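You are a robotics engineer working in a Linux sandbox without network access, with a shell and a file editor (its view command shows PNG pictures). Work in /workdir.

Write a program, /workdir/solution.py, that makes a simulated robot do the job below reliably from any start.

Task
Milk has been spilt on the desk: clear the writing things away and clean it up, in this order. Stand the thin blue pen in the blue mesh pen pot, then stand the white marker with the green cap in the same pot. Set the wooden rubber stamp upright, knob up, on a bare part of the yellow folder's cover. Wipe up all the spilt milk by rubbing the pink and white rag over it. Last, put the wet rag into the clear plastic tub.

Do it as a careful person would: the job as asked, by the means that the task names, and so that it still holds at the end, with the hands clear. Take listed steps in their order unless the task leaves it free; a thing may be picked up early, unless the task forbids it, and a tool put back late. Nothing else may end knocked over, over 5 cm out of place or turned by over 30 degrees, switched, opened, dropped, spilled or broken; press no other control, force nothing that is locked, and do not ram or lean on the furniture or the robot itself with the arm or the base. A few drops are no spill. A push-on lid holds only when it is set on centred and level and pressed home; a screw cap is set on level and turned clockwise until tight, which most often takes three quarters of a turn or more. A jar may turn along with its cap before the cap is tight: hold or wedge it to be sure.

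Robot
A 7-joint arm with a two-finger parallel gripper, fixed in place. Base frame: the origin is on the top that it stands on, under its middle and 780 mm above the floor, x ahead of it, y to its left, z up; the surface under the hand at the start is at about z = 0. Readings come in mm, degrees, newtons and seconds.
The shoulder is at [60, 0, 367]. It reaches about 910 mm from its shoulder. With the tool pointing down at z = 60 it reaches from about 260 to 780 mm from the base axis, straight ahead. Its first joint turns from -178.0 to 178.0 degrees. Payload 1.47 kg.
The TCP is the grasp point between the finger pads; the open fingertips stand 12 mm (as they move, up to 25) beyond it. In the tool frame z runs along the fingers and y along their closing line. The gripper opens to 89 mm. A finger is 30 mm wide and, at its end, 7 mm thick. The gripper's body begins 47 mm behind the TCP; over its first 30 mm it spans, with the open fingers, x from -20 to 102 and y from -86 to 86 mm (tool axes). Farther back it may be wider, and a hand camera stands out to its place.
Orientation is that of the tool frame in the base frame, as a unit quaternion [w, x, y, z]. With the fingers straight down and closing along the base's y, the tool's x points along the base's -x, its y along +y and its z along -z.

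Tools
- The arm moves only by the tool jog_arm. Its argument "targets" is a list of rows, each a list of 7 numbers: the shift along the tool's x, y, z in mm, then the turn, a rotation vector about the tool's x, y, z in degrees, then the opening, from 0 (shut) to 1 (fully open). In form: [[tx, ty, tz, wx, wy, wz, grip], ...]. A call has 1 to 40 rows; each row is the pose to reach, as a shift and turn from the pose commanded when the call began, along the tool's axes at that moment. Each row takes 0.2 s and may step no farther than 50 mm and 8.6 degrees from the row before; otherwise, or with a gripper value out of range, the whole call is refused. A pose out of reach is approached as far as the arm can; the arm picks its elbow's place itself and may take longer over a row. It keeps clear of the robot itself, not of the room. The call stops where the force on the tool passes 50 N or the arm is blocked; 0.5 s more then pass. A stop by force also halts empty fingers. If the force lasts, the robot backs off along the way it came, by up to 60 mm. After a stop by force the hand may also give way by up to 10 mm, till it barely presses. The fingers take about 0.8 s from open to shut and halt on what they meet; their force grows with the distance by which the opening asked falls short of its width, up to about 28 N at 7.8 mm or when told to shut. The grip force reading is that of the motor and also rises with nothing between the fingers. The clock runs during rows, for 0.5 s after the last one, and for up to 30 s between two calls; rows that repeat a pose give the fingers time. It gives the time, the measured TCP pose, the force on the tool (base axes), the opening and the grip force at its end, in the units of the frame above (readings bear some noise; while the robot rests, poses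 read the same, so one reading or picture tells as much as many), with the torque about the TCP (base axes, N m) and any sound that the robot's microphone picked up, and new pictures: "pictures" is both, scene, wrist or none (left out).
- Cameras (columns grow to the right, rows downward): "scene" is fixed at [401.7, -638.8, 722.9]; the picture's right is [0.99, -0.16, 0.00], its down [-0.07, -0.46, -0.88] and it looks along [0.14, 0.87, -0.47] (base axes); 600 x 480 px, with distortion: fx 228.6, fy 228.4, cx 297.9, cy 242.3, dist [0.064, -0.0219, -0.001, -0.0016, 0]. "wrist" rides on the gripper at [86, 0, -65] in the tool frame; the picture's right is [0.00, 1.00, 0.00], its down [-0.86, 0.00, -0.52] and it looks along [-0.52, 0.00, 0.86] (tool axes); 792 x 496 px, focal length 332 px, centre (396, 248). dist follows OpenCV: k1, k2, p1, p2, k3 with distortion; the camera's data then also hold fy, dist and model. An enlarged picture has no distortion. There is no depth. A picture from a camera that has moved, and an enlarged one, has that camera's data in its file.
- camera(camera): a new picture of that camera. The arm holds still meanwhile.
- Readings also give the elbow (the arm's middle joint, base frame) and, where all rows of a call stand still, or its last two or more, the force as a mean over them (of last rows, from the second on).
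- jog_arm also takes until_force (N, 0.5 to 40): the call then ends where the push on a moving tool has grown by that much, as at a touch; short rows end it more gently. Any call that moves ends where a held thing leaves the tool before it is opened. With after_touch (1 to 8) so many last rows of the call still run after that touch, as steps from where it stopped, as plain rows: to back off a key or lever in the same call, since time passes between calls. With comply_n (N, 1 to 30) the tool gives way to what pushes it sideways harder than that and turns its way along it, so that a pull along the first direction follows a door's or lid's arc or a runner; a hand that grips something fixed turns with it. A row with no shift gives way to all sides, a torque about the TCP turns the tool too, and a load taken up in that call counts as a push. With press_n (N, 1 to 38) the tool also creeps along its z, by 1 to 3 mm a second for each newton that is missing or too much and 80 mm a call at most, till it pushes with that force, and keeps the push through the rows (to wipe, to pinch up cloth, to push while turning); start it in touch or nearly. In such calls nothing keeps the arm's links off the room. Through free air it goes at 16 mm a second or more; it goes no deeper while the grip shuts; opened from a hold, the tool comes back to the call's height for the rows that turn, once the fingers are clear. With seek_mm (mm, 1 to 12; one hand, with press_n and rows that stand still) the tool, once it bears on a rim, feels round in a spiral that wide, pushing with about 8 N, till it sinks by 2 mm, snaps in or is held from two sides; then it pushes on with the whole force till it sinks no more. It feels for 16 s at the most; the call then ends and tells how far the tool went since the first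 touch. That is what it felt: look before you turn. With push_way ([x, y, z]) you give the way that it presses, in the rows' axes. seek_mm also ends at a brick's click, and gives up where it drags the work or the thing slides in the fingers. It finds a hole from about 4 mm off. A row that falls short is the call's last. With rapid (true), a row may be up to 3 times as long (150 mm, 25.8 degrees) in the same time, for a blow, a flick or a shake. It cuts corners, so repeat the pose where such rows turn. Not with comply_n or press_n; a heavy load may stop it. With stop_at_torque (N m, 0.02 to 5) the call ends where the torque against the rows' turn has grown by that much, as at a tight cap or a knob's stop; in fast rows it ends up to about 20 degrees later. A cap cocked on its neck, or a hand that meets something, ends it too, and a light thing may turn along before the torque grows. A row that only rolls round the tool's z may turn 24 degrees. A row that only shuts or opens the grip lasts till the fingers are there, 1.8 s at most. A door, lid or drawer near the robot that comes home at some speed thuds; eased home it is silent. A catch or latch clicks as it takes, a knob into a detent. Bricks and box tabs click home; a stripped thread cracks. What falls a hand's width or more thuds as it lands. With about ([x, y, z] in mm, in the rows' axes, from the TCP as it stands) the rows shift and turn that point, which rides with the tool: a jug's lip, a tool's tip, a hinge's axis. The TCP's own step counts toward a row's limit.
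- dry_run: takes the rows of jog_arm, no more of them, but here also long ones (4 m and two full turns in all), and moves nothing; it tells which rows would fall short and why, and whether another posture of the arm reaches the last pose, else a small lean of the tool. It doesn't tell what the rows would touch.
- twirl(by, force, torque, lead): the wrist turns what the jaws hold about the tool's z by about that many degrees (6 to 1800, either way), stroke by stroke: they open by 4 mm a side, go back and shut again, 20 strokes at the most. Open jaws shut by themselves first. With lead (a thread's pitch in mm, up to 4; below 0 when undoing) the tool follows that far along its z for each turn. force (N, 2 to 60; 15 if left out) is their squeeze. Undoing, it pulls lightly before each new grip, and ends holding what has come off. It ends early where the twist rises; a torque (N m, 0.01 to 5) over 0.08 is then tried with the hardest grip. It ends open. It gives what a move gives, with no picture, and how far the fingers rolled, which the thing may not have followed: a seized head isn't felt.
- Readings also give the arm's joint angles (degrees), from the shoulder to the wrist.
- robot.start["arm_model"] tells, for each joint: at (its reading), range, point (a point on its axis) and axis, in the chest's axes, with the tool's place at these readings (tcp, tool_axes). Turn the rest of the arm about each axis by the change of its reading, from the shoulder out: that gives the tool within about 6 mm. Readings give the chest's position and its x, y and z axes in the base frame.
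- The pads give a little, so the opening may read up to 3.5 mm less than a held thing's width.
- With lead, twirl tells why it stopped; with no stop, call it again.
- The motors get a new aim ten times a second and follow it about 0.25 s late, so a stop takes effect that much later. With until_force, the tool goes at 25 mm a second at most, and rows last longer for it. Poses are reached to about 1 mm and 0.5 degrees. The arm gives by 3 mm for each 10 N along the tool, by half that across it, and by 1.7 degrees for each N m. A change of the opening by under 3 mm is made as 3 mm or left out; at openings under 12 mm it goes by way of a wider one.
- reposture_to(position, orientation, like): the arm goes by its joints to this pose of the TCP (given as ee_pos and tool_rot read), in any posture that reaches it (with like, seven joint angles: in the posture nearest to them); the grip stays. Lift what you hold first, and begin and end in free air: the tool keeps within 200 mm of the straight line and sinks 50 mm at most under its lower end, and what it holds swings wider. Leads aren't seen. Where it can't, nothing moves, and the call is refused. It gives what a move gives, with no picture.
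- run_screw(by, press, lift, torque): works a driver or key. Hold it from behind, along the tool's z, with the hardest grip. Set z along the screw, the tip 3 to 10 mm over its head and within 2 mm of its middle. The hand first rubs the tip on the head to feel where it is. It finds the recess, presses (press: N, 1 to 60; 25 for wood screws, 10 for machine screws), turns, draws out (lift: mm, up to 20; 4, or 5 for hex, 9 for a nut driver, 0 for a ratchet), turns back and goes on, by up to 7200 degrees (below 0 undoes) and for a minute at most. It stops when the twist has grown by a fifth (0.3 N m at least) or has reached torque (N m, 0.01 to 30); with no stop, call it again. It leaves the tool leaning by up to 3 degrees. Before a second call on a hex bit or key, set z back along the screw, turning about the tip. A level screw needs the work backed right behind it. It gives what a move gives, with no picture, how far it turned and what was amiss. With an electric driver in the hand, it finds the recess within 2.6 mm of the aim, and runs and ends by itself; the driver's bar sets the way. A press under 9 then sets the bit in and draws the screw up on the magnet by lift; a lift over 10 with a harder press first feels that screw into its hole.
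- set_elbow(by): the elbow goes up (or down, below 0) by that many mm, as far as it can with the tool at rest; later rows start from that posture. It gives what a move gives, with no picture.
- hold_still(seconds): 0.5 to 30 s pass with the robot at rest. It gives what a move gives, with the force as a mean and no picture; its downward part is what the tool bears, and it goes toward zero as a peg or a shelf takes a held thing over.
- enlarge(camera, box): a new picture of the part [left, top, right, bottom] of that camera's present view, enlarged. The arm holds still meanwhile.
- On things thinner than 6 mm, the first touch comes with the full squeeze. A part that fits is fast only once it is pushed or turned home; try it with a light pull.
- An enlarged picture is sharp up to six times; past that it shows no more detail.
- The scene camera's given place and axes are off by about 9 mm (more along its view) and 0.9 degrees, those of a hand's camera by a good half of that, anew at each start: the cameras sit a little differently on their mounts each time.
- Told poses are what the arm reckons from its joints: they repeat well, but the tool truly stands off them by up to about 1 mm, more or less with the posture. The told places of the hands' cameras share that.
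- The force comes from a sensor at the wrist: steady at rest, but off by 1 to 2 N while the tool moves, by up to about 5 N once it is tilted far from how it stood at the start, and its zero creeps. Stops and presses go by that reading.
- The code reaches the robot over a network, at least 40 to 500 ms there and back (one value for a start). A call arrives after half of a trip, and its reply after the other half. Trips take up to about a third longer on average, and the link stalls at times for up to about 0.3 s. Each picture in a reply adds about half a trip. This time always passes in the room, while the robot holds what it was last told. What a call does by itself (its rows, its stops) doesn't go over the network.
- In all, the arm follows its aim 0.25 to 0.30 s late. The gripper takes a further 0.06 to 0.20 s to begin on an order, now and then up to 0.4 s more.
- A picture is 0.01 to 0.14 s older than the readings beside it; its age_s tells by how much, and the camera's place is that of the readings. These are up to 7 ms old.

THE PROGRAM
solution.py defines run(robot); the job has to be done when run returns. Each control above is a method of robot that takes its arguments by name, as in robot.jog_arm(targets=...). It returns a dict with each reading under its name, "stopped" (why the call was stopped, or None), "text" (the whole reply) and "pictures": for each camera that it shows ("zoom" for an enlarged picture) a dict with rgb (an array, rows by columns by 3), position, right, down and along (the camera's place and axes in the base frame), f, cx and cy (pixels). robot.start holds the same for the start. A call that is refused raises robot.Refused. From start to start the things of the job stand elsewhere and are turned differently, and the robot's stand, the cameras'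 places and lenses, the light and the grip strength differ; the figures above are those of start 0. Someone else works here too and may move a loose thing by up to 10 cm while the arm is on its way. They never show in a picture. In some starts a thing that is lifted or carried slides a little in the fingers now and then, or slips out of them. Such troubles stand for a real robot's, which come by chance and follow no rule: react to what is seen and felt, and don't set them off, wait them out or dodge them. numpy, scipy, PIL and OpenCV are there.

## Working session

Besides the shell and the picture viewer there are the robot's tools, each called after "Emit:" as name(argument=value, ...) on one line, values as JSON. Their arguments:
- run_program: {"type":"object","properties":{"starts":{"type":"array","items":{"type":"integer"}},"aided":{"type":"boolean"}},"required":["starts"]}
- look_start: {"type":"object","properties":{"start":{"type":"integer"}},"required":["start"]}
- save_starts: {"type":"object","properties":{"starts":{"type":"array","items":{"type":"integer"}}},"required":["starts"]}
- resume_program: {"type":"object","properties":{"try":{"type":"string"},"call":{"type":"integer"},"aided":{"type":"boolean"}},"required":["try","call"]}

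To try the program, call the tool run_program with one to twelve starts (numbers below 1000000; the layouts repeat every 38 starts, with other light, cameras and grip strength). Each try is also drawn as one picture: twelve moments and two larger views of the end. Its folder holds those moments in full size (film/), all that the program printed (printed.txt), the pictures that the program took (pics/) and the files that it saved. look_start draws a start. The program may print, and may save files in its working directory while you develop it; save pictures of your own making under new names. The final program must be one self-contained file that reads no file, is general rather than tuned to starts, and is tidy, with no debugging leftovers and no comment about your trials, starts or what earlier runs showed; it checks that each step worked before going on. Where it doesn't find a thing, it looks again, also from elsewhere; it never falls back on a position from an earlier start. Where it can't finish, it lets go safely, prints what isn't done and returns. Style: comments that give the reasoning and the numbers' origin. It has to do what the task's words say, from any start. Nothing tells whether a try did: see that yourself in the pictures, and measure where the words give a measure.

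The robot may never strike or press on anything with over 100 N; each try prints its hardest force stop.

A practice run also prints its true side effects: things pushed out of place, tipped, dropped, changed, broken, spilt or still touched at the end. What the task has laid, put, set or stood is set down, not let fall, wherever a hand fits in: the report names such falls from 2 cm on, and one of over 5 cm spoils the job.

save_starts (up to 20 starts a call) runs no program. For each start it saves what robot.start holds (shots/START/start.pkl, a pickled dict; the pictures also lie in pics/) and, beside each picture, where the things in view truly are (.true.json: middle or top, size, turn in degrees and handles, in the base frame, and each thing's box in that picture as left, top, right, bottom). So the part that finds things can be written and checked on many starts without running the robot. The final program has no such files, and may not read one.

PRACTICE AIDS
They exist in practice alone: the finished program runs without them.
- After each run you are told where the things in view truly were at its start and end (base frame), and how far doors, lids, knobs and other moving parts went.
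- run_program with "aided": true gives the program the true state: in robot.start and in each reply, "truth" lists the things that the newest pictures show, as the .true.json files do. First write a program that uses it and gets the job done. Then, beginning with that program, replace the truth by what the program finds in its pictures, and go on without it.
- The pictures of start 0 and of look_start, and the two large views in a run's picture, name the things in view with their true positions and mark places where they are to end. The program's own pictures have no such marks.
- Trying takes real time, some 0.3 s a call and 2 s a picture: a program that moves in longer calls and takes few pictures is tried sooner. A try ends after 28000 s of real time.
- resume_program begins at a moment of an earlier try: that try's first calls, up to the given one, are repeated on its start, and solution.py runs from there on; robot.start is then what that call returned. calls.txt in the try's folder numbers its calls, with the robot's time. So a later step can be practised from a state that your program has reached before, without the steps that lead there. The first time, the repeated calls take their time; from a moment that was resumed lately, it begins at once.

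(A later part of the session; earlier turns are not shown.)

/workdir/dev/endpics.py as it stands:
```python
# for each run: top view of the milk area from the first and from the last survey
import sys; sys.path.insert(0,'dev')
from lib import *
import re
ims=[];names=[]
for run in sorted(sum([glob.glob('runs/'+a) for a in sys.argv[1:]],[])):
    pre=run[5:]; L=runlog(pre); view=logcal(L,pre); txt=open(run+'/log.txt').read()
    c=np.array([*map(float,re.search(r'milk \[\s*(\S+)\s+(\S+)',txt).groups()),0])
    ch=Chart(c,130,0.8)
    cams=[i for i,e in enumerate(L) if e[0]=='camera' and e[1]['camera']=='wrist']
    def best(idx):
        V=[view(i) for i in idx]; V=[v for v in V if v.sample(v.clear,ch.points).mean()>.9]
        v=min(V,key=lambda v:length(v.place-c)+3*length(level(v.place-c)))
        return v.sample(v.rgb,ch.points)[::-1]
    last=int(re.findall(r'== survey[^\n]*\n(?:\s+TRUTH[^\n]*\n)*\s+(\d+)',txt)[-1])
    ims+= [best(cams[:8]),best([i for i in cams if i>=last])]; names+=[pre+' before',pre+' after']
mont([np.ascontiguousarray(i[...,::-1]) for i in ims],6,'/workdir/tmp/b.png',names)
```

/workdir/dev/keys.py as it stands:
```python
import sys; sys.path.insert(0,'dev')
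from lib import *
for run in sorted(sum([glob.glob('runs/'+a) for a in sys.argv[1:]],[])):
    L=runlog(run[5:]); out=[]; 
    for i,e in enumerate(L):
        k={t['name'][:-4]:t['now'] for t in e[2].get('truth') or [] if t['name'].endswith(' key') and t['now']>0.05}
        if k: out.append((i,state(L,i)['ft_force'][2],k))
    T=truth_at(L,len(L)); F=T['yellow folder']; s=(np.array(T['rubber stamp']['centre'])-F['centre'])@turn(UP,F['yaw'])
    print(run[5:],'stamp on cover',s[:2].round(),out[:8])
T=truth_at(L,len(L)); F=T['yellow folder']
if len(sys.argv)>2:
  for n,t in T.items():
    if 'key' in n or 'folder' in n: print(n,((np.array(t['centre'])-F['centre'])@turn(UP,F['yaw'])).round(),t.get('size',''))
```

Emit:
run_program(starts=[243,244,245,249,250,253,255,278], aided=true)

```text
start 243: the program ran to its end; ended at 489 s after 279 calls; force stops 0; side effects: none; picture: runs/022_start243/film.png
truly, at the start (base frame, mm): pen middle [738.0, -109.0, 5.0], turned -20.0 degrees; pen pot middle [597.0, 0.0, 49.0], turned -172.0 degrees; marker pen middle [580.0, 75.0, 9.0], turned 175.0 degrees; rubber stamp middle [369.0, -62.0, 39.0], turned -57.0 degrees; yellow folder middle [553.0, 370.0, 25.0], turned 6.0 degrees; pink rag middle [817.0, 219.0, 8.0], its own corners [[751.0, 137.0, 1.0], [873.0, 185.0, 1.0], [892.0, 296.0, 5.0], [740.0, 297.0, 1.0]], 46% lying open; clear tub middle [396.0, 76.0, 30.0], turned -84.0 degrees; computer case middle [275.0, 544.0, 145.0], turned -5.0 degrees; small bubble wrap scrap middle [205.0, 315.0, 18.0], its own corners [[190.0, 261.0, 10.0], [258.0, 296.0, 29.0], [219.0, 368.0, 7.0], [152.0, 331.0, 3.0]], 95% lying open; near lead connector middle [232.0, 304.0, 9.0], turned -84.0 degrees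; near lead plug middle [267.0, 259.0, 20.0], turned 125.0 degrees; near video lead plug middle [319.0, 337.0, 8.0], turned -98.0 degrees; far lead connector middle [351.0, 349.0, 9.0], turned -92.0 degrees; crumpled plastic bag middle [262.0, 246.0, 4.0], its own corners [[159.0, 159.0, 7.0], [348.0, 169.0, 0.0], [366.0, 330.0, 1.0], [166.0, 328.0, 0.0]], 80% lying open; near power lead middle [246.0, 236.0, 6.0]; far power lead middle [304.0, 420.0, 6.0]
truly, at the end (base frame, mm): pen middle [597.0, -27.0, 74.0], turned 92.0 degrees; pen pot middle [597.0, 0.0, 49.0], turned -172.0 degrees; marker pen middle [601.0, -10.0, 68.0], turned -43.0 degrees; rubber stamp middle [656.0, 316.0, 62.0], turned -111.0 degrees; yellow folder middle [553.0, 370.0, 25.0], turned 6.0 degrees; pink rag middle [386.0, 81.0, 20.0], its own corners [[401.0, 44.0, 16.0], [395.0, 62.0, 5.0], [392.0, 98.0, 5.0], [379.0, 103.0, 10.0]], 15% lying open; clear tub middle [396.0, 76.0, 30.0], turned -84.0 degrees; near power lead middle [246.0, 236.0, 6.0]; near lead plug middle [267.0, 259.0, 20.0], turned 125.0 degrees; crumpled plastic bag middle [262.0, 246.0, 4.0], its own corners [[159.0, 159.0, 7.0], [348.0, 169.0, 0.0], [366.0, 330.0, 1.0], [166.0, 328.0, 0.0]], 80% lying open; video lead middle [446.0, 307.0, 4.0]; near lead connector middle [232.0, 304.0, 9.0], turned -84.0 degrees; near video lead plug middle [319.0, 337.0, 8.0], turned -98.0 degrees; top paper sheet middle [485.0, 339.0, 26.0], its own corners [[399.0, 224.0, 14.0], [594.0, 244.0, 16.0], [572.0, 454.0, 37.0], [377.0, 433.0, 35.0]], 100% lying open; bottom paper sheet middle [487.0, 338.0, 25.0], its own corners [[397.0, 226.0, 14.0], [592.0, 239.0, 15.0], [578.0, 450.0, 36.0], [382.0, 436.0, 35.0]], 100% lying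 open; middle paper sheet middle [484.0, 340.0, 26.0], its own corners [[402.0, 222.0, 14.0], [596.0, 248.0, 17.0], [567.0, 458.0, 37.0], [373.0, 431.0, 35.0]], 100% lying open
truly, parts that move: computer power button slides from 0 (shut) to 2 (open) mm: -0 at the start, -0 to -0 on the way, -0 at the end; lower blue folder cover turns from 0 (shut) to 178 (open) degrees: -0 at the start, -0 to -0 on the way, -0 at the end; upper blue folder cover turns from 0 (shut) to 178 (open) degrees: -0 at the start, -0 to -0 on the way, -0 at the end; yellow folder cover turns from 0 (shut) to 178 (open) degrees: -0 at the start, -0 to -0 on the way, -0 at the end; left key slides from 0 (shut) to 3 (open) mm: -0 at the start, -0 to -0 on the way, -0 at the end; down key slides from 0 (shut) to 3 (open) mm: -0 at the start, -0 to -0 on the way, -0 at the end; right monitor screen turns from 0 (shut) to 16 (open) degrees: -0 at the start, -0 to -0 on the way, -0 at the end; right ctrl key slides from 0 (shut) to 3 (open) mm: 0 at the start, 0 to 0 on the way, 0 at the end
Trying again: the arm was stopped: stopped in row 4: the held thing left the tool; the commanded pose is now the measured one
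The job is done.

start 244: the program ran to its end; ended at 464 s after 267 calls; force stops 0; side effects: none; picture: runs/022_start244/film.png
truly, at the start (base frame, mm): pen middle [702.0, -39.0, 5.0], turned 11.0 degrees; pen pot middle [491.0, -77.0, 49.0], turned 20.0 degrees; marker pen middle [625.0, 134.0, 9.0], turned -22.0 degrees; rubber stamp middle [198.0, 29.0, 39.0], turned 30.0 degrees; yellow folder middle [553.0, 370.0, 25.0], turned 6.0 degrees; pink rag middle [817.0, 219.0, 8.0], its own corners [[751.0, 137.0, 1.0], [873.0, 185.0, 1.0], [892.0, 296.0, 5.0], [740.0, 297.0, 1.0]], 46% lying open; clear tub middle [450.0, 70.0, 30.0], turned 0.0 degrees; computer case middle [275.0, 544.0, 145.0], turned -5.0 degrees; document wallet middle [250.0, 750.0, 474.0], turned -3.0 degrees; document wallet middle [254.0, 750.0, 482.0], turned 0.0 degrees; document wallet middle [258.0, 750.0, 490.0], turned 3.0 degrees; far lead connector middle [351.0, 349.0, 9.0], turned -92.0 degrees; far lead plug middle [325.0, 429.0, 20.0], turned 150.0 degrees; middle paper sheet middle [485.0, 340.0, 26.0], its own corners [[402.0, 222.0, 14.0], [596.0, 248.0, 17.0], [567.0, 458.0, 37.0], [373.0, 431.0, 35.0]], 100% lying open; top paper sheet middle [485.0, 339.0, 26.0], its own corners [[399.0, 224.0, 14.0], [594.0, 244.0, 16.0], [572.0, 454.0, 37.0], [377.0, 433.0, 35.0]], 100% lying open; bottom paper sheet middle [487.0, 338.0, 25.0], its own corners [[396.0, 226.0, 14.0], [592.0, 239.0, 15.0], [578.0, 450.0, 36.0], [382.0, 436.0, 35.0]], 100% lying open
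truly, at the end (base frame, mm): pen middle [488.0, -101.0, 72.0], turned 108.0 degrees; pen pot middle [491.0, -77.0, 49.0], turned 20.0 degrees; marker pen middle [498.0, -69.0, 72.0], turned -126.0 degrees; rubber stamp middle [671.0, 325.0, 63.0], turned 171.0 degrees; yellow folder middle [553.0, 370.0, 25.0], turned 6.0 degrees; pink rag middle [438.0, 74.0, 21.0], its own corners [[411.0, 93.0, 5.0], [409.0, 58.0, 5.0], [466.0, 54.0, 5.0], [485.0, 96.0, 5.0]], 16% lying open; clear tub middle [450.0, 70.0, 30.0], turned 0.0 degrees; near power lead middle [246.0, 236.0, 6.0]; near lead plug middle [267.0, 259.0, 20.0], turned 125.0 degrees; crumpled plastic bag middle [262.0, 246.0, 4.0], its own corners [[159.0, 159.0, 7.0], [348.0, 169.0, 0.0], [366.0, 330.0, 1.0], [166.0, 328.0, 0.0]], 80% lying open; video lead middle [446.0, 307.0, 4.0]; near lead connector middle [232.0, 304.0, 9.0], turned -84.0 degrees; near video lead plug middle [319.0, 337.0, 8.0], turned -98.0 degrees; top paper sheet middle [486.0, 339.0, 26.0], its own corners [[399.0, 224.0, 14.0], [594.0, 244.0, 16.0], [572.0, 454.0, 37.0], [377.0, 433.0, 36.0]], 100% lying open; bottom paper sheet middle [487.0, 337.0, 25.0], its own corners [[396.0, 226.0, 14.0], [592.0, 239.0, 15.0], [578.0, 449.0, 36.0], [382.0, 436.0, 35.0]], 100% lying open; middle paper sheet middle [485.0, 340.0, 26.0], its own corners [[402.0, 222.0, 14.0], [596.0, 248.0, 17.0], [567.0, 457.0, 37.0], [373.0, 431.0, 35.0]], 100% lying open
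truly, parts that move: right monitor screen turns from 0 (shut) to 16 (open) degrees: -0 at the start, -0 to -0 on the way, -0 at the end; computer power button slides from 0 (shut) to 2 (open) mm: -0 at the start, -0 to -0 on the way, -0 at the end; lower blue folder cover turns from 0 (shut) to 178 (open) degrees: -0 at the start, -0 to -0 on the way, -0 at the end; upper blue folder cover turns from 0 (shut) to 178 (open) degrees: -0 at the start, -0 to -0 on the way, -0 at the end; yellow folder cover turns from 0 (shut) to 178 (open) degrees: -0 at the start, -0 to -0 on the way, -0 at the end; left key slides from 0 (shut) to 3 (open) mm: -0 at the start, -0 to -0 on the way, -0 at the end; down key slides from 0 (shut) to 3 (open) mm: -0 at the start, -0 to -0 on the way, -0 at the end; up key slides from 0 (shut) to 3 (open) mm: -0 at the start, -0 to -0 on the way, -0 at the end
The job is done.

start 245: the program ran to its end; ended at 502 s after 270 calls; force stops 0; side effects: none; picture: runs/022_start245/film.png
truly, at the start (base frame, mm): pen middle [710.0, -85.0, 5.0], turned -174.0 degrees; pen pot middle [606.0, -8.0, 49.0], turned -90.0 degrees; marker pen middle [612.0, 72.0, 9.0], turned -167.0 degrees; rubber stamp middle [229.0, 1.0, 39.0], turned 122.0 degrees; yellow folder middle [553.0, 370.0, 25.0], turned 6.0 degrees; pink rag middle [817.0, 219.0, 8.0], its own corners [[751.0, 137.0, 1.0], [873.0, 185.0, 1.0], [892.0, 296.0, 5.0], [740.0, 297.0, 1.0]], 46% lying open; clear tub middle [426.0, 49.0, 30.0], turned -10.0 degrees; top paper sheet middle [485.0, 339.0, 26.0], its own corners [[399.0, 224.0, 14.0], [594.0, 244.0, 16.0], [572.0, 454.0, 37.0], [377.0, 433.0, 35.0]], 100% lying open; middle paper sheet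 middle [485.0, 340.0, 26.0], its own corners [[402.0, 222.0, 14.0], [596.0, 248.0, 17.0], [567.0, 458.0, 37.0], [373.0, 431.0, 35.0]], 100% lying open; bottom paper sheet middle [487.0, 338.0, 25.0], its own corners [[396.0, 226.0, 14.0], [592.0, 239.0, 15.0], [578.0, 450.0, 36.0], [382.0, 436.0, 35.0]], 100% lying open; video lead middle [446.0, 307.0, 4.0]; upper blue folder cover middle [555.0, 339.0, 21.0], turned to -0.0 degrees (shut 0.0, open 178.0); yellow folder cover middle [553.0, 371.0, 27.0], turned to -0.0 degrees (shut 0.0, open 178.0); upper blue folder middle [556.0, 338.0, 19.0], turned 4.0 degrees; lower blue folder cover middle [562.0, 324.0, 16.0], turned to -0.0 degrees (shut 0.0, open 178.0); lower blue folder middle [563.0, 323.0, 14.0], turned 4.0 degrees
truly, at the end (base frame, mm): pen middle [614.0, -13.0, 68.0], turned 99.0 degrees; pen pot middle [615.0, 3.0, 49.0], turned -89.0 degrees; marker pen middle [605.0, 2.0, 66.0], turned 69.0 degrees; rubber stamp middle [656.0, 318.0, 62.0], turned -77.0 degrees; yellow folder middle [553.0, 370.0, 25.0], turned 6.0 degrees; pink rag middle [416.0, 30.0, 23.0], its own corners [[406.0, -19.0, 5.0], [457.0, 32.0, 5.0], [394.0, 55.0, 5.0], [400.0, 17.0, 14.0]], 13% lying open; clear tub middle [426.0, 49.0, 30.0], turned -10.0 degrees; near power lead middle [246.0, 236.0, 6.0]; near lead plug middle [267.0, 259.0, 20.0], turned 125.0 degrees; crumpled plastic bag middle [262.0, 246.0, 4.0], its own corners [[159.0, 159.0, 7.0], [348.0, 169.0, 0.0], [366.0, 330.0, 1.0], [166.0, 328.0, 0.0]], 80% lying open; video lead middle [446.0, 307.0, 4.0]; near lead connector middle [232.0, 304.0, 9.0], turned -84.0 degrees; near video lead plug middle [319.0, 337.0, 8.0], turned -98.0 degrees; top paper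 sheet middle [486.0, 339.0, 26.0], its own corners [[399.0, 224.0, 14.0], [594.0, 244.0, 16.0], [572.0, 454.0, 37.0], [377.0, 433.0, 35.0]], 100% lying open; bottom paper sheet middle [487.0, 337.0, 25.0], its own corners [[396.0, 226.0, 14.0], [592.0, 239.0, 15.0], [578.0, 449.0, 36.0], [382.0, 436.0, 35.0]], 100% lying open; middle paper sheet middle [485.0, 340.0, 26.0], its own corners [[402.0, 222.0, 14.0], [596.0, 248.0, 17.0], [567.0, 458.0, 37.0], [373.0, 431.0, 35.0]], 100% lying open
truly, parts that move: upper blue folder cover turns from 0 (shut) to 178 (open) degrees: -0 at the start, -0 to -0 on the way, -0 at the end; yellow folder cover turns from 0 (shut) to 178 (open) degrees: -0 at the start, -0 to -0 on the way, -0 at the end; lower blue folder cover turns from 0 (shut) to 178 (open) degrees: -0 at the start, -0 to -0 on the way, -0 at the end; right monitor screen turns from 0 (shut) to 16 (open) degrees: -0 at the start, -0 to -0 on the way, -0 at the end; computer power button slides from 0 (shut) to 2 (open) mm: -0 at the start, -0 to -0 on the way, -0 at the end; left key slides from 0 (shut) to 3 (open) mm: -0 at the start, -0 to -0 on the way, -0 at the end; down key slides from 0 (shut) to 3 (open) mm: -0 at the start, -0 to -0 on the way, -0 at the end; right key slides from 0 (shut) to 3 (open) mm: -0 at the start, -0 to -0 on the way, -0 at the end
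The job is done.

start 249: the program ran to its end; ended at 434 s after 295 calls; force stops 0; side effects: none; picture: runs/022_start249/film.png
truly, at the start (base frame, mm): pen middle [687.0, -86.0, 5.0], turned -61.0 degrees; pen pot middle [414.0, -69.0, 49.0], turned -1.0 degrees; marker pen middle [492.0, 109.0, 9.0], turned -81.0 degrees; rubber stamp middle [553.0, -38.0, 39.0], turned 49.0 degrees; yellow folder middle [553.0, 370.0, 25.0], turned 6.0 degrees; pink rag middle [817.0, 219.0, 8.0], its own corners [[751.0, 137.0, 1.0], [873.0, 185.0, 1.0], [892.0, 296.0, 5.0], [740.0, 297.0, 1.0]], 46% lying open; clear tub middle [348.0, 74.0, 30.0], turned 89.0 degrees
truly, at the end (base frame, mm): pen middle [406.0, -67.0, 62.0], turned 34.0 degrees; pen pot middle [414.0, -69.0, 49.0], turned -1.0 degrees; marker pen middle [423.0, -87.0, 72.0], turned -52.0 degrees; rubber stamp middle [677.0, 321.0, 62.0], turned 125.0 degrees; yellow folder middle [553.0, 370.0, 25.0], turned 6.0 degrees; pink rag middle [348.0, 75.0, 21.0], its own corners [[391.0, 121.0, 11.0], [361.0, 86.0, 6.0], [302.0, 71.0, 5.0], [373.0, 57.0, 5.0]], 16% lying open; clear tub middle [348.0, 74.0, 30.0], turned 89.0 degrees; near power lead middle [246.0, 236.0, 6.0]; near lead plug middle [267.0, 259.0, 20.0], turned 125.0 degrees; crumpled plastic bag middle [262.0, 246.0, 4.0], its own corners [[159.0, 159.0, 7.0], [348.0, 169.0, 0.0], [366.0, 330.0, 1.0], [166.0, 328.0, 0.0]], 80% lying open; video lead middle [446.0, 307.0, 4.0]; near lead connector middle [232.0, 304.0, 9.0], turned -84.0 degrees; near video lead plug middle [319.0, 337.0, 8.0], turned -98.0 degrees; top paper sheet middle [486.0, 339.0, 26.0], its own corners [[399.0, 224.0, 14.0], [594.0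, 244.0, 16.0], [572.0, 454.0, 37.0], [377.0, 433.0, 36.0]], 100% lying open; bottom paper sheet middle [487.0, 337.0, 25.0], its own corners [[396.0, 226.0, 14.0], [592.0, 239.0, 15.0], [578.0, 449.0, 36.0], [382.0, 436.0, 35.0]], 100% lying open; middle paper sheet middle [485.0, 340.0, 26.0], its own corners [[402.0, 222.0, 14.0], [596.0, 248.0, 17.0], [567.0, 457.0, 37.0], [373.0, 431.0, 35.0]], 100% lying open
truly, parts that move: computer power button slides from 0 (shut) to 2 (open) mm: -0 at the start, -0 to -0 on the way, -0 at the end; lower blue folder cover turns from 0 (shut) to 178 (open) degrees: -0 at the start, -0 to -0 on the way, -0 at the end; upper blue folder cover turns from 0 (shut) to 178 (open) degrees: -0 at the start, -0 to -0 on the way, -0 at the end; yellow folder cover turns from 0 (shut) to 178 (open) degrees: -0 at the start, -0 to -0 on the way, -0 at the end; up key slides from 0 (shut) to 3 (open) mm: -0 at the start, -0 to -0 on the way, -0 at the end; right key slides from 0 (shut) to 3 (open) mm: -0 at the start, -0 to -0 on the way, -0 at the end; right ctrl key slides from 0 (shut) to 3 (open) mm: -0 at the start, -0 to 0.7 on the way, 0 at the end; right shift key slides from 0 (shut) to 3 (open) mm: -0 at the start, -0 to -0 on the way, -0 at the end
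Trying again: the arm was stopped: stopped in row 4: the held thing left the tool; the commanded pose is now the measured one
The job is done.

start 250: the program ran to its end; ended at 452 s after 298 calls; force stops 0; side effects: none; picture: runs/022_start250/film.png
truly, at the start (base frame, mm): pen middle [735.0, -91.0, 5.0], turned 162.0 degrees; pen pot middle [474.0, -77.0, 49.0], turned -7.0 degrees; marker pen middle [629.0, 85.0, 9.0], turned -47.0 degrees; rubber stamp middle [364.0, -41.0, 39.0], turned 101.0 degrees; yellow folder middle [553.0, 370.0, 25.0], turned 6.0 degrees; pink rag middle [817.0, 219.0, 8.0], its own corners [[751.0, 137.0, 1.0], [873.0, 185.0, 1.0], [892.0, 296.0, 5.0], [740.0, 297.0, 1.0]], 46% lying open; clear tub middle [470.0, 87.0, 30.0], turned -74.0 degrees
truly, at the end (base frame, mm): pen middle [469.0, -92.0, 67.0], turned -89.0 degrees; pen pot middle [474.0, -77.0, 49.0], turned -7.0 degrees; marker pen middle [481.0, -82.0, 65.0], turned -81.0 degrees; rubber stamp middle [675.0, 322.0, 62.0], turned 86.0 degrees; yellow folder middle [553.0, 370.0, 25.0], turned 6.0 degrees; pink rag middle [470.0, 97.0, 19.0], its own corners [[456.0, 130.0, 5.0], [437.0, 126.0, 5.0], [463.0, 77.0, 5.0], [489.0, 65.0, 5.0]], 16% lying open; clear tub middle [470.0, 87.0, 30.0], turned -73.0 degrees; near power lead middle [246.0, 236.0, 6.0]; near lead plug middle [267.0, 259.0, 20.0], turned 125.0 degrees; crumpled plastic bag middle [262.0, 246.0, 4.0], its own corners [[159.0, 159.0, 7.0], [348.0, 169.0, 0.0], [366.0, 330.0, 1.0], [166.0, 328.0, 0.0]], 80% lying open; video lead middle [446.0, 307.0, 4.0]; near lead connector middle [232.0, 304.0, 9.0], turned -84.0 degrees; near video lead plug middle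 [319.0, 337.0, 8.0], turned -98.0 degrees; top paper sheet middle [485.0, 339.0, 26.0], its own corners [[399.0, 224.0, 14.0], [594.0, 244.0, 16.0], [572.0, 454.0, 37.0], [377.0, 433.0, 36.0]], 100% lying open; bottom paper sheet middle [487.0, 338.0, 25.0], its own corners [[396.0, 226.0, 14.0], [592.0, 239.0, 15.0], [578.0, 450.0, 36.0], [382.0, 436.0, 35.0]], 100% lying open; middle paper sheet middle [484.0, 340.0, 26.0], its own corners [[402.0, 222.0, 14.0], [596.0, 249.0, 17.0], [567.0, 458.0, 37.0], [373.0, 431.0, 35.0]], 100% lying open
truly, parts that move: computer power button slides from 0 (shut) to 2 (open) mm: -0 at the start, -0 to -0 on the way, -0 at the end; lower blue folder cover turns from 0 (shut) to 178 (open) degrees: -0 at the start, -0 to -0 on the way, -0 at the end; upper blue folder cover turns from 0 (shut) to 178 (open) degrees: -0 at the start, -0 to -0 on the way, -0 at the end; yellow folder cover turns from 0 (shut) to 178 (open) degrees: -0 at the start, -0 to -0 on the way, -0 at the end; left key slides from 0 (shut) to 3 (open) mm: -0 at the start, -0 to -0 on the way, -0 at the end; down key slides from 0 (shut) to 3 (open) mm: -0 at the start, -0 to -0 on the way, -0 at the end; up key slides from 0 (shut) to 3 (open) mm: -0 at the start, -0 to -0 on the way, -0 at the end; right monitor screen turns from 0 (shut) to 16 (open) degrees: -0 at the start, -0 to -0 on the way, -0 at the end
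Trying again: the marker isn't in the fingers
The job is done.

start 253: the program ran to its end; ended at 553 s after 325 calls; force stops 0; side effects: none; picture: runs/022_start253/film.png
truly, at the start (base frame, mm): pen middle [668.0, -74.0, 5.0], turned 111.0 degrees; pen pot middle [530.0, -74.0, 49.0], turned -21.0 degrees; marker pen middle [644.0, 113.0, 9.0], turned -57.0 degrees; rubber stamp middle [429.0, -83.0, 39.0], turned 70.0 degrees; yellow folder middle [553.0, 370.0, 25.0], turned 6.0 degrees; pink rag middle [817.0, 219.0, 8.0], its own corners [[751.0, 137.0, 1.0], [873.0, 185.0, 1.0], [892.0, 296.0, 5.0], [740.0, 297.0, 1.0]], 46% lying open; clear tub middle [276.0, 68.0, 30.0], turned 101.0 degrees; computer case middle [275.0, 544.0, 145.0], turned -5.0 degrees; far lead connector middle [351.0, 349.0, 9.0], turned -92.0 degrees; near video lead plug middle [319.0, 337.0, 8.0], turned -98.0 degrees; far lead plug middle [325.0, 429.0, 20.0], turned 150.0 degrees; far power lead middle [304.0, 420.0, 6.0]; small bubble wrap scrap middle [205.0, 315.0, 18.0], its own corners [[190.0, 261.0, 10.0], [258.0, 296.0, 29.0], [219.0, 368.0, 7.0], [152.0, 331.0, 3.0]], 95% lying open; near lead connector middle [232.0, 304.0, 9.0], turned -84.0 degrees; near lead plug middle [267.0, 259.0, 20.0], turned 125.0 degrees; middle paper sheet middle [485.0, 340.0, 26.0], its own corners [[402.0, 222.0, 14.0], [596.0, 248.0, 17.0], [567.0, 458.0, 37.0], [373.0, 431.0, 35.0]], 100% lying open
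truly, at the end (base frame, mm): pen middle [535.0, -81.0, 62.0], turned 173.0 degrees; pen pot middle [530.0, -74.0, 49.0], turned -21.0 degrees; marker pen middle [519.0, -76.0, 66.0], turned -110.0 degrees; rubber stamp middle [667.0, 323.0, 62.0], turned 127.0 degrees; yellow folder middle [553.0, 370.0, 25.0], turned 6.0 degrees; pink rag middle [279.0, 88.0, 21.0], its own corners [[285.0, 116.0, 5.0], [283.0, 82.0, 5.0], [255.0, 38.0, 5.0], [301.0, 84.0, 5.0]], 14% lying open; clear tub middle [276.0, 68.0, 30.0], turned 101.0 degrees; near power lead middle [246.0, 236.0, 6.0]; near lead plug middle [267.0, 259.0, 20.0], turned 125.0 degrees; crumpled plastic bag middle [262.0, 246.0, 4.0], its own corners [[159.0, 159.0, 7.0], [348.0, 169.0, 0.0], [366.0, 330.0, 1.0], [166.0, 328.0, 0.0]], 80% lying open; video lead middle [446.0, 307.0, 4.0]; near lead connector middle [232.0, 304.0, 9.0], turned -84.0 degrees; near video lead plug middle [319.0, 337.0, 8.0], turned -98.0 degrees; top paper sheet middle [485.0, 339.0, 26.0], its own corners [[399.0, 224.0, 14.0], [594.0, 244.0, 16.0], [572.0, 454.0, 37.0], [377.0, 433.0, 36.0]], 100% lying open; bottom paper sheet middle [487.0, 338.0, 25.0], its own corners [[396.0, 226.0, 14.0], [592.0, 239.0, 15.0], [578.0, 449.0, 36.0], [382.0, 436.0, 35.0]], 100% lying open; middle paper sheet middle [485.0, 340.0, 26.0], its own corners [[402.0, 222.0, 14.0], [596.0, 248.0, 17.0], [567.0, 458.0, 37.0], [373.0, 431.0, 35.0]], 100% lying open
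truly, parts that move: computer power button slides from 0 (shut) to 2 (open) mm: -0 at the start, -0 to -0 on the way, -0 at the end; lower blue folder cover turns from 0 (shut) to 178 (open) degrees: -0 at the start, -0 to -0 on the way, -0 at the end; upper blue folder cover turns from 0 (shut) to 178 (open) degrees: -0 at the start, -0 to -0 on the way, -0 at the end; yellow folder cover turns from 0 (shut) to 178 (open) degrees: -0 at the start, -0 to -0 on the way, -0 at the end; left key slides from 0 (shut) to 3 (open) mm: -0 at the start, -0 to -0 on the way, -0 at the end; right ctrl key slides from 0 (shut) to 3 (open) mm: -0 at the start, -0 to -0 on the way, 0 at the end; down key slides from 0 (shut) to 3 (open) mm: -0 at the start, -0 to -0 on the way, -0 at the end; right shift key slides from 0 (shut) to 3 (open) mm: -0 at the start, -0 to -0 on the way, -0 at the end
Trying again: the tub is no longer where it was
Trying again: the arm was stopped: stopped in row 4: the held thing left the tool; the commanded pose is now the measured one
The job is done.

start 255: the program ran to its end; ended at 481 s after 303 calls; force stops 0; side effects: none; picture: runs/022_start255/film.png
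truly, at the start (base frame, mm): pen middle [747.0, -76.0, 5.0], turned 146.0 degrees; pen pot middle [605.0, -65.0, 49.0], turned 0.0 degrees; marker pen middle [713.0, 102.0, 9.0], turned 77.0 degrees; rubber stamp middle [345.0, -20.0, 39.0], turned -10.0 degrees; yellow folder middle [603.0, 370.0, 25.0], turned 6.0 degrees; pink rag middle [867.0, 219.0, 8.0], its own corners [[801.0, 137.0, 1.0], [923.0, 185.0, 1.0], [942.0, 296.0, 5.0], [790.0, 297.0, 1.0]], 46% lying open; clear tub middle [500.0, 70.0, 30.0], turned 0.0 degrees; computer case middle [325.0, 544.0, 145.0], turned -5.0 degrees; small bubble wrap scrap middle [255.0, 315.0, 18.0], its own corners [[240.0, 261.0, 10.0], [308.0, 296.0, 29.0], [269.0, 368.0, 7.0], [202.0, 331.0, 3.0]], 95% lying open; near lead connector middle [282.0, 304.0, 9.0], turned -84.0 degrees; near lead plug middle [317.0, 259.0, 20.0], turned 125.0 degrees; near video lead plug middle [369.0, 337.0, 8.0], turned -98.0 degrees; near power lead middle [296.0, 236.0, 6.0]; crumpled plastic bag middle [312.0, 246.0, 4.0], its own corners [[209.0, 159.0, 7.0], [398.0, 169.0, 0.0], [416.0, 330.0, 1.0], [216.0, 328.0, 0.0]], 80% lying open; far video lead plug middle [217.0, 365.0, 7.0], turned 68.0 degrees; far lead connector middle [401.0, 349.0, 9.0], turned -92.0 degrees
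truly, at the end (base frame, mm): pen middle [587.0, -56.0, 70.0], turned 133.0 degrees; pen pot middle [605.0, -65.0, 49.0], turned 0.0 degrees; marker pen middle [609.0, -78.0, 68.0], turned -99.0 degrees; rubber stamp middle [703.0, 311.0, 61.0], turned 126.0 degrees; yellow folder middle [603.0, 370.0, 25.0], turned 6.0 degrees; pink rag middle [496.0, 60.0, 21.0], its own corners [[507.0, 5.0, 5.0], [527.0, 69.0, 6.0], [512.0, 26.0, 5.0], [458.0, 38.0, 5.0]], 15% lying open; clear tub middle [500.0, 70.0, 30.0], turned 0.0 degrees; near power lead middle [296.0, 236.0, 6.0]; near lead plug middle [317.0, 259.0, 20.0], turned 125.0 degrees; crumpled plastic bag middle [312.0, 246.0, 4.0], its own corners [[209.0, 159.0, 7.0], [398.0, 169.0, 0.0], [416.0, 330.0, 1.0], [216.0, 328.0, 0.0]], 80% lying open; near lead connector middle [282.0, 304.0, 9.0], turned -84.0 degrees; small bubble wrap scrap middle [255.0, 315.0, 18.0], its own corners [[240.0, 261.0, 10.0], [308.0, 296.0, 29.0], [269.0, 368.0, 7.0], [202.0, 331.0, 3.0]], 95% lying open; near video lead plug middle [369.0, 337.0, 8.0], turned -98.0 degrees; video lead middle [496.0, 307.0, 4.0]; far lead connector middle [401.0, 349.0, 9.0], turned -92.0 degrees; top paper sheet middle [536.0, 339.0, 26.0], its own corners [[449.0, 224.0, 14.0], [644.0, 244.0, 16.0], [622.0, 454.0, 37.0], [427.0, 433.0, 35.0]], 100% lying open
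truly, parts that move: computer power button slides from 0 (shut) to 2 (open) mm: -0 at the start, -0 to -0 on the way, -0 at the end; lower blue folder cover turns from 0 (shut) to 178 (open) degrees: -0 at the start, -0 to -0 on the way, -0 at the end; upper blue folder cover turns from 0 (shut) to 178 (open) degrees: -0 at the start, -0 to -0 on the way, -0 at the end; yellow folder cover turns from 0 (shut) to 178 (open) degrees: -0 at the start, -0 to -0 on the way, -0 at the end; left key slides from 0 (shut) to 3 (open) mm: -0 at the start, -0 to -0 on the way, -0 at the end; down key slides from 0 (shut) to 3 (open) mm: -0 at the start, -0 to -0 on the way, -0 at the end; right key slides from 0 (shut) to 3 (open) mm: -0 at the start, -0 to -0 on the way, -0 at the end; number pad zero key slides from 0 (shut) to 3 (open) mm: -0 at the start, -0 to -0 on the way, -0 at the end
Trying again: the pen is no longer where it was
The job is done.

start 278: the program ran to its end; ended at 882 s after 446 calls; force stops 0; side effects: none; picture: runs/022_start278/film.png
truly, at the start (base frame, mm): pen middle [843.0, -79.0, 5.0], turned 14.0 degrees; pen pot middle [679.0, 15.0, 49.0], turned -65.0 degrees; marker pen middle [656.0, 133.0, 9.0], turned -150.0 degrees; rubber stamp middle [376.0, 13.0, 39.0], turned 99.0 degrees; yellow folder middle [603.0, 370.0, 25.0], turned 6.0 degrees; pink rag middle [867.0, 219.0, 8.0], its own corners [[801.0, 137.0, 1.0], [923.0, 185.0, 1.0], [942.0, 296.0, 5.0], [790.0, 297.0, 1.0]], 46% lying open; clear tub middle [500.0, 70.0, 30.0], turned 0.0 degrees; computer case middle [325.0, 544.0, 145.0], turned -5.0 degrees; top paper sheet middle [535.0, 339.0, 26.0], its own corners [[449.0, 224.0, 14.0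], [644.0, 244.0, 16.0], [622.0, 454.0, 37.0], [427.0, 433.0, 35.0]], 100% lying open; middle paper sheet middle [535.0, 340.0, 26.0], its own corners [[452.0, 222.0, 14.0], [646.0, 248.0, 17.0], [617.0, 458.0, 37.0], [423.0, 431.0, 35.0]], 100% lying open; bottom paper sheet middle [537.0, 338.0, 25.0], its own corners [[446.0, 226.0, 14.0], [642.0, 239.0, 15.0], [628.0, 450.0, 36.0], [432.0, 436.0, 35.0]], 100% lying open; far lead connector middle [401.0, 349.0, 9.0], turned -92.0 degrees; near video lead plug middle [369.0, 337.0, 8.0], turned -98.0 degrees; video lead middle [496.0, 307.0, 4.0]; near lead plug middle [317.0, 259.0, 20.0], turned 125.0 degrees; far lead plug middle [375.0, 429.0, 20.0], turned 150.0 degrees
truly, at the end (base frame, mm): pen middle [680.0, -1.0, 68.0], turned 76.0 degrees; pen pot middle [679.0, 15.0, 49.0], turned -65.0 degrees; marker pen middle [687.0, 12.0, 66.0], turned -75.0 degrees; rubber stamp middle [704.0, 315.0, 62.0], turned 170.0 degrees; yellow folder middle [603.0, 370.0, 25.0], turned 6.0 degrees; pink rag middle [507.0, 62.0, 21.0], its own corners [[506.0, 24.0, 5.0], [504.0, 47.0, 10.0], [515.0, 67.0, 5.0], [477.0, 103.0, 19.0]], 16% lying open; clear tub middle [500.0, 70.0, 30.0], turned 0.0 degrees; near power lead middle [296.0, 236.0, 6.0]; near lead plug middle [317.0, 259.0, 20.0], turned 125.0 degrees; crumpled plastic bag middle [312.0, 246.0, 4.0], its own corners [[209.0, 159.0, 7.0], [398.0, 169.0, 0.0], [416.0, 330.0, 1.0], [216.0, 328.0, 0.0]], 80% lying open; near lead connector middle [282.0, 304.0, 9.0], turned -84.0 degrees; small bubble wrap scrap middle [255.0, 315.0, 18.0], its own corners [[240.0, 261.0, 10.0], [308.0, 296.0, 29.0], [269.0, 368.0, 7.0], [202.0, 331.0, 3.0]], 95% lying open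; near video lead plug middle [369.0, 337.0, 8.0], turned -98.0 degrees; video lead middle [496.0, 307.0, 4.0]; far lead connector middle [401.0, 349.0, 9.0], turned -92.0 degrees; top paper sheet middle [536.0, 339.0, 26.0], its own corners [[449.0, 224.0, 14.0], [644.0, 244.0, 16.0], [622.0, 454.0, 37.0], [427.0, 433.0, 35.0]], 100% lying open
truly, parts that move: computer power button slides from 0 (shut) to 2 (open) mm: -0 at the start, -0 to -0 on the way, -0 at the end; lower blue folder cover turns from 0 (shut) to 178 (open) degrees: -0 at the start, -0 to -0 on the way, -0 at the end; upper blue folder cover turns from 0 (shut) to 178 (open) degrees: -0 at the start, -0 to -0 on the way, -0 at the end; yellow folder cover turns from 0 (shut) to 178 (open) degrees: -0 at the start, -0 to -0 on the way, -0 at the end; left key slides from 0 (shut) to 3 (open) mm: -0 at the start, -0 to -0 on the way, -0 at the end; down key slides from 0 (shut) to 3 (open) mm: -0 at the start, -0 to -0 on the way, -0 at the end; right monitor screen turns from 0 (shut) to 16 (open) degrees: -0 at the start, -0 to -0 on the way, -0 at the end; right key slides from 0 (shut) to 3 (open) mm: -0 at the start, -0 to -0 on the way, -0 at the end
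Trying again: the arm was stopped: stopped in row 4: the held thing left the tool; the commanded pose is now the measured one
Trying again: the arm was stopped: stopped in row 5: the held thing left the tool; the commanded pose is now the measured one
The job is done.
```

```bash
cd /workdir; grep -n -B7 -A4 "TRUTH pen pot" runs/022_start245/log.txt | cut -c1-210 | head -70; echo; grep -n -E "^==|milk|strokes|Trying|Traceback" runs/022_start278/log.txt | cut -c1-170; python dev/endpics.py '022_*'; python dev/keys.py '02[12]_*'
```

```text
48-   35 camera 
49-   36 enlarge 
50-      grip pen [-51.6   0.   20.3] z[-1.0, 0.0, -0.0] [(0.06, 0.44), (0.97, 0.78)] truth [-52.3  -0.4  20.5]
51-== put  pot
52-      TRUTH pen [710.0, -86.0, 60.0] -> [747.0, -90.0, 155.0]
53-   37 t74 repostu   [795.6 -84.8 181.8] F[-0.2 -0.5 -0.2] w11.9  
54-      TRUTH pen [747.0, -90.0, 155.0] -> [625.0, -13.0, 260.0]
55:      TRUTH pen pot [606.0, -8.0, 49.0] -> [615.0, 3.0, 49.0]
56-   38 t79 repostu   [618.   -4.  313.6] F[ 0.  -0.2  0. ] w11.5  
57-      TRUTH pen [625.0, -13.0, 260.0] -> [606.0, -22.0, 190.0]
58-   39 t80 repostu   [606.4  -9.2 244.3] F[-0.1 -0.3 -0.4] w11.5  
59-   40 dry_run 

2:== survey 
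28:      milk [801.9  48.1   0. ] 11919 rag [862.9 216.    0. ] 18362
29:== take pen 
30:== choose_grip pen 
51:== put  pot
55:Trying again: the arm was stopped: stopped in row 4: the held thing left the tool; the commanded pose is now the measured one
56:== recover 
61:== survey 
82:      milk [801.9  48.1   0. ] 11919 rag [863.  215.7   0. ] 18406
83:== take pen 
84:== choose_grip pen 
106:== put  pot
110:Trying again: the arm was stopped: stopped in row 5: the held thing left the tool; the commanded pose is now the measured one
111:== recover 
116:== survey 
137:      milk [801.9  48.1   0. ] 11919 rag [862.8 215.8   0. ] 18356
138:== take pen 
139:== choose_grip pen 
160:== put  pot
210:== take marker 
211:== choose_grip marker 
232:== put  pot
281:== take stamp 
282:== choose_grip stamp 
303:== put  folder
354:      milk seen 3 views [([803.0, 49.0], 11925), ([806.0, 144.0], 31)]
355:== rub 
356:== pinch_rag 
382:      strokes 67 hub [800.8  49.3   0. ] tilt 38 az -60 joints [ 25.  79. -25.  52. -19.  45.  40.] drawn in 52
393:      strokes 66 hub [800.8  49.3   0. ] tilt 38 az -60 joints [ 25.  79. -25.  52. -19.  45.  40.] drawn in 47
410:      milk seen 3 views []
411:== rub 
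425:      strokes 35 hub [830.8  34.3   0. ] tilt 38 az -40 joints [  8.  73.  -0.  59. -56.  33.  59.] drawn in 71
432:      strokes 26 hub [830.8  34.3   0. ] tilt 38 az -40 joints [  8.  73.  -0.  59. -56.  33.  59.] drawn in 68
445:      milk seen 3 views []
446:== rub 
461:      strokes 16 hub [785.8   4.3   0. ] tilt 6 az 60 joints [-1. 80. -0. 38.  6. 59. 56.] drawn in 45
466:      strokes 16 hub [785.8   4.3   0. ] tilt 6 az 60 joints [-1. 80. -0. 38.  6. 59. 56.] drawn in 43
476:      milk seen 3 views []
477:== rub 
491:      strokes 11 hub [785.8  19.3   0. ] tilt 6 az -60 joints [  3.  81.  -0.  36.  -6.  60. -54.] drawn in 46
496:      strokes 11 hub [785.8  19.3   0. ] tilt 6 az -60 joints [  3.  81.  -0.  36.  -6.  60. -54.] drawn in 43
506:      milk seen 3 views []
507:== stow_rag 
529:== survey 
550:      milk [802.   48.5   0. ] 12138 rag [503.   58.8   0. ] 6669
551:== stow_rag 
021_start228 stamp on cover [ 99. -70.] []
021_start234 stamp on cover [109. -61.] []
021_start237 stamp on cover [ 91. -60.] []
021_start239 stamp on cover [108. -68.] []
021_start240 stamp on cover [ 89. -68.] []
021_start241 stamp on cover [113. -61.] []
021_start242 stamp on cover [102. -58.] []
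021_start263 stamp on cover [122. -67.] []
022_start243 stamp on cover [ 97. -64.] []
022_start244 stamp on cover [113. -57.] []
022_start245 stamp on cover [ 97. -62.] []
022_start249 stamp on cover [118. -62.] [(200, 0.5, {'right ctrl': 0.7}), (201, 0.4, {'right ctrl': 0.7}), (202, 0.4, {'right ctrl': 0.7})]
022_start250 stamp on cover [116. -60.] []
022_start253 stamp on cover [108. -59.] []
022_start255 stamp on cover [ 93. -69.] []
022_start278 stamp on cover [ 95. -65.] []
```

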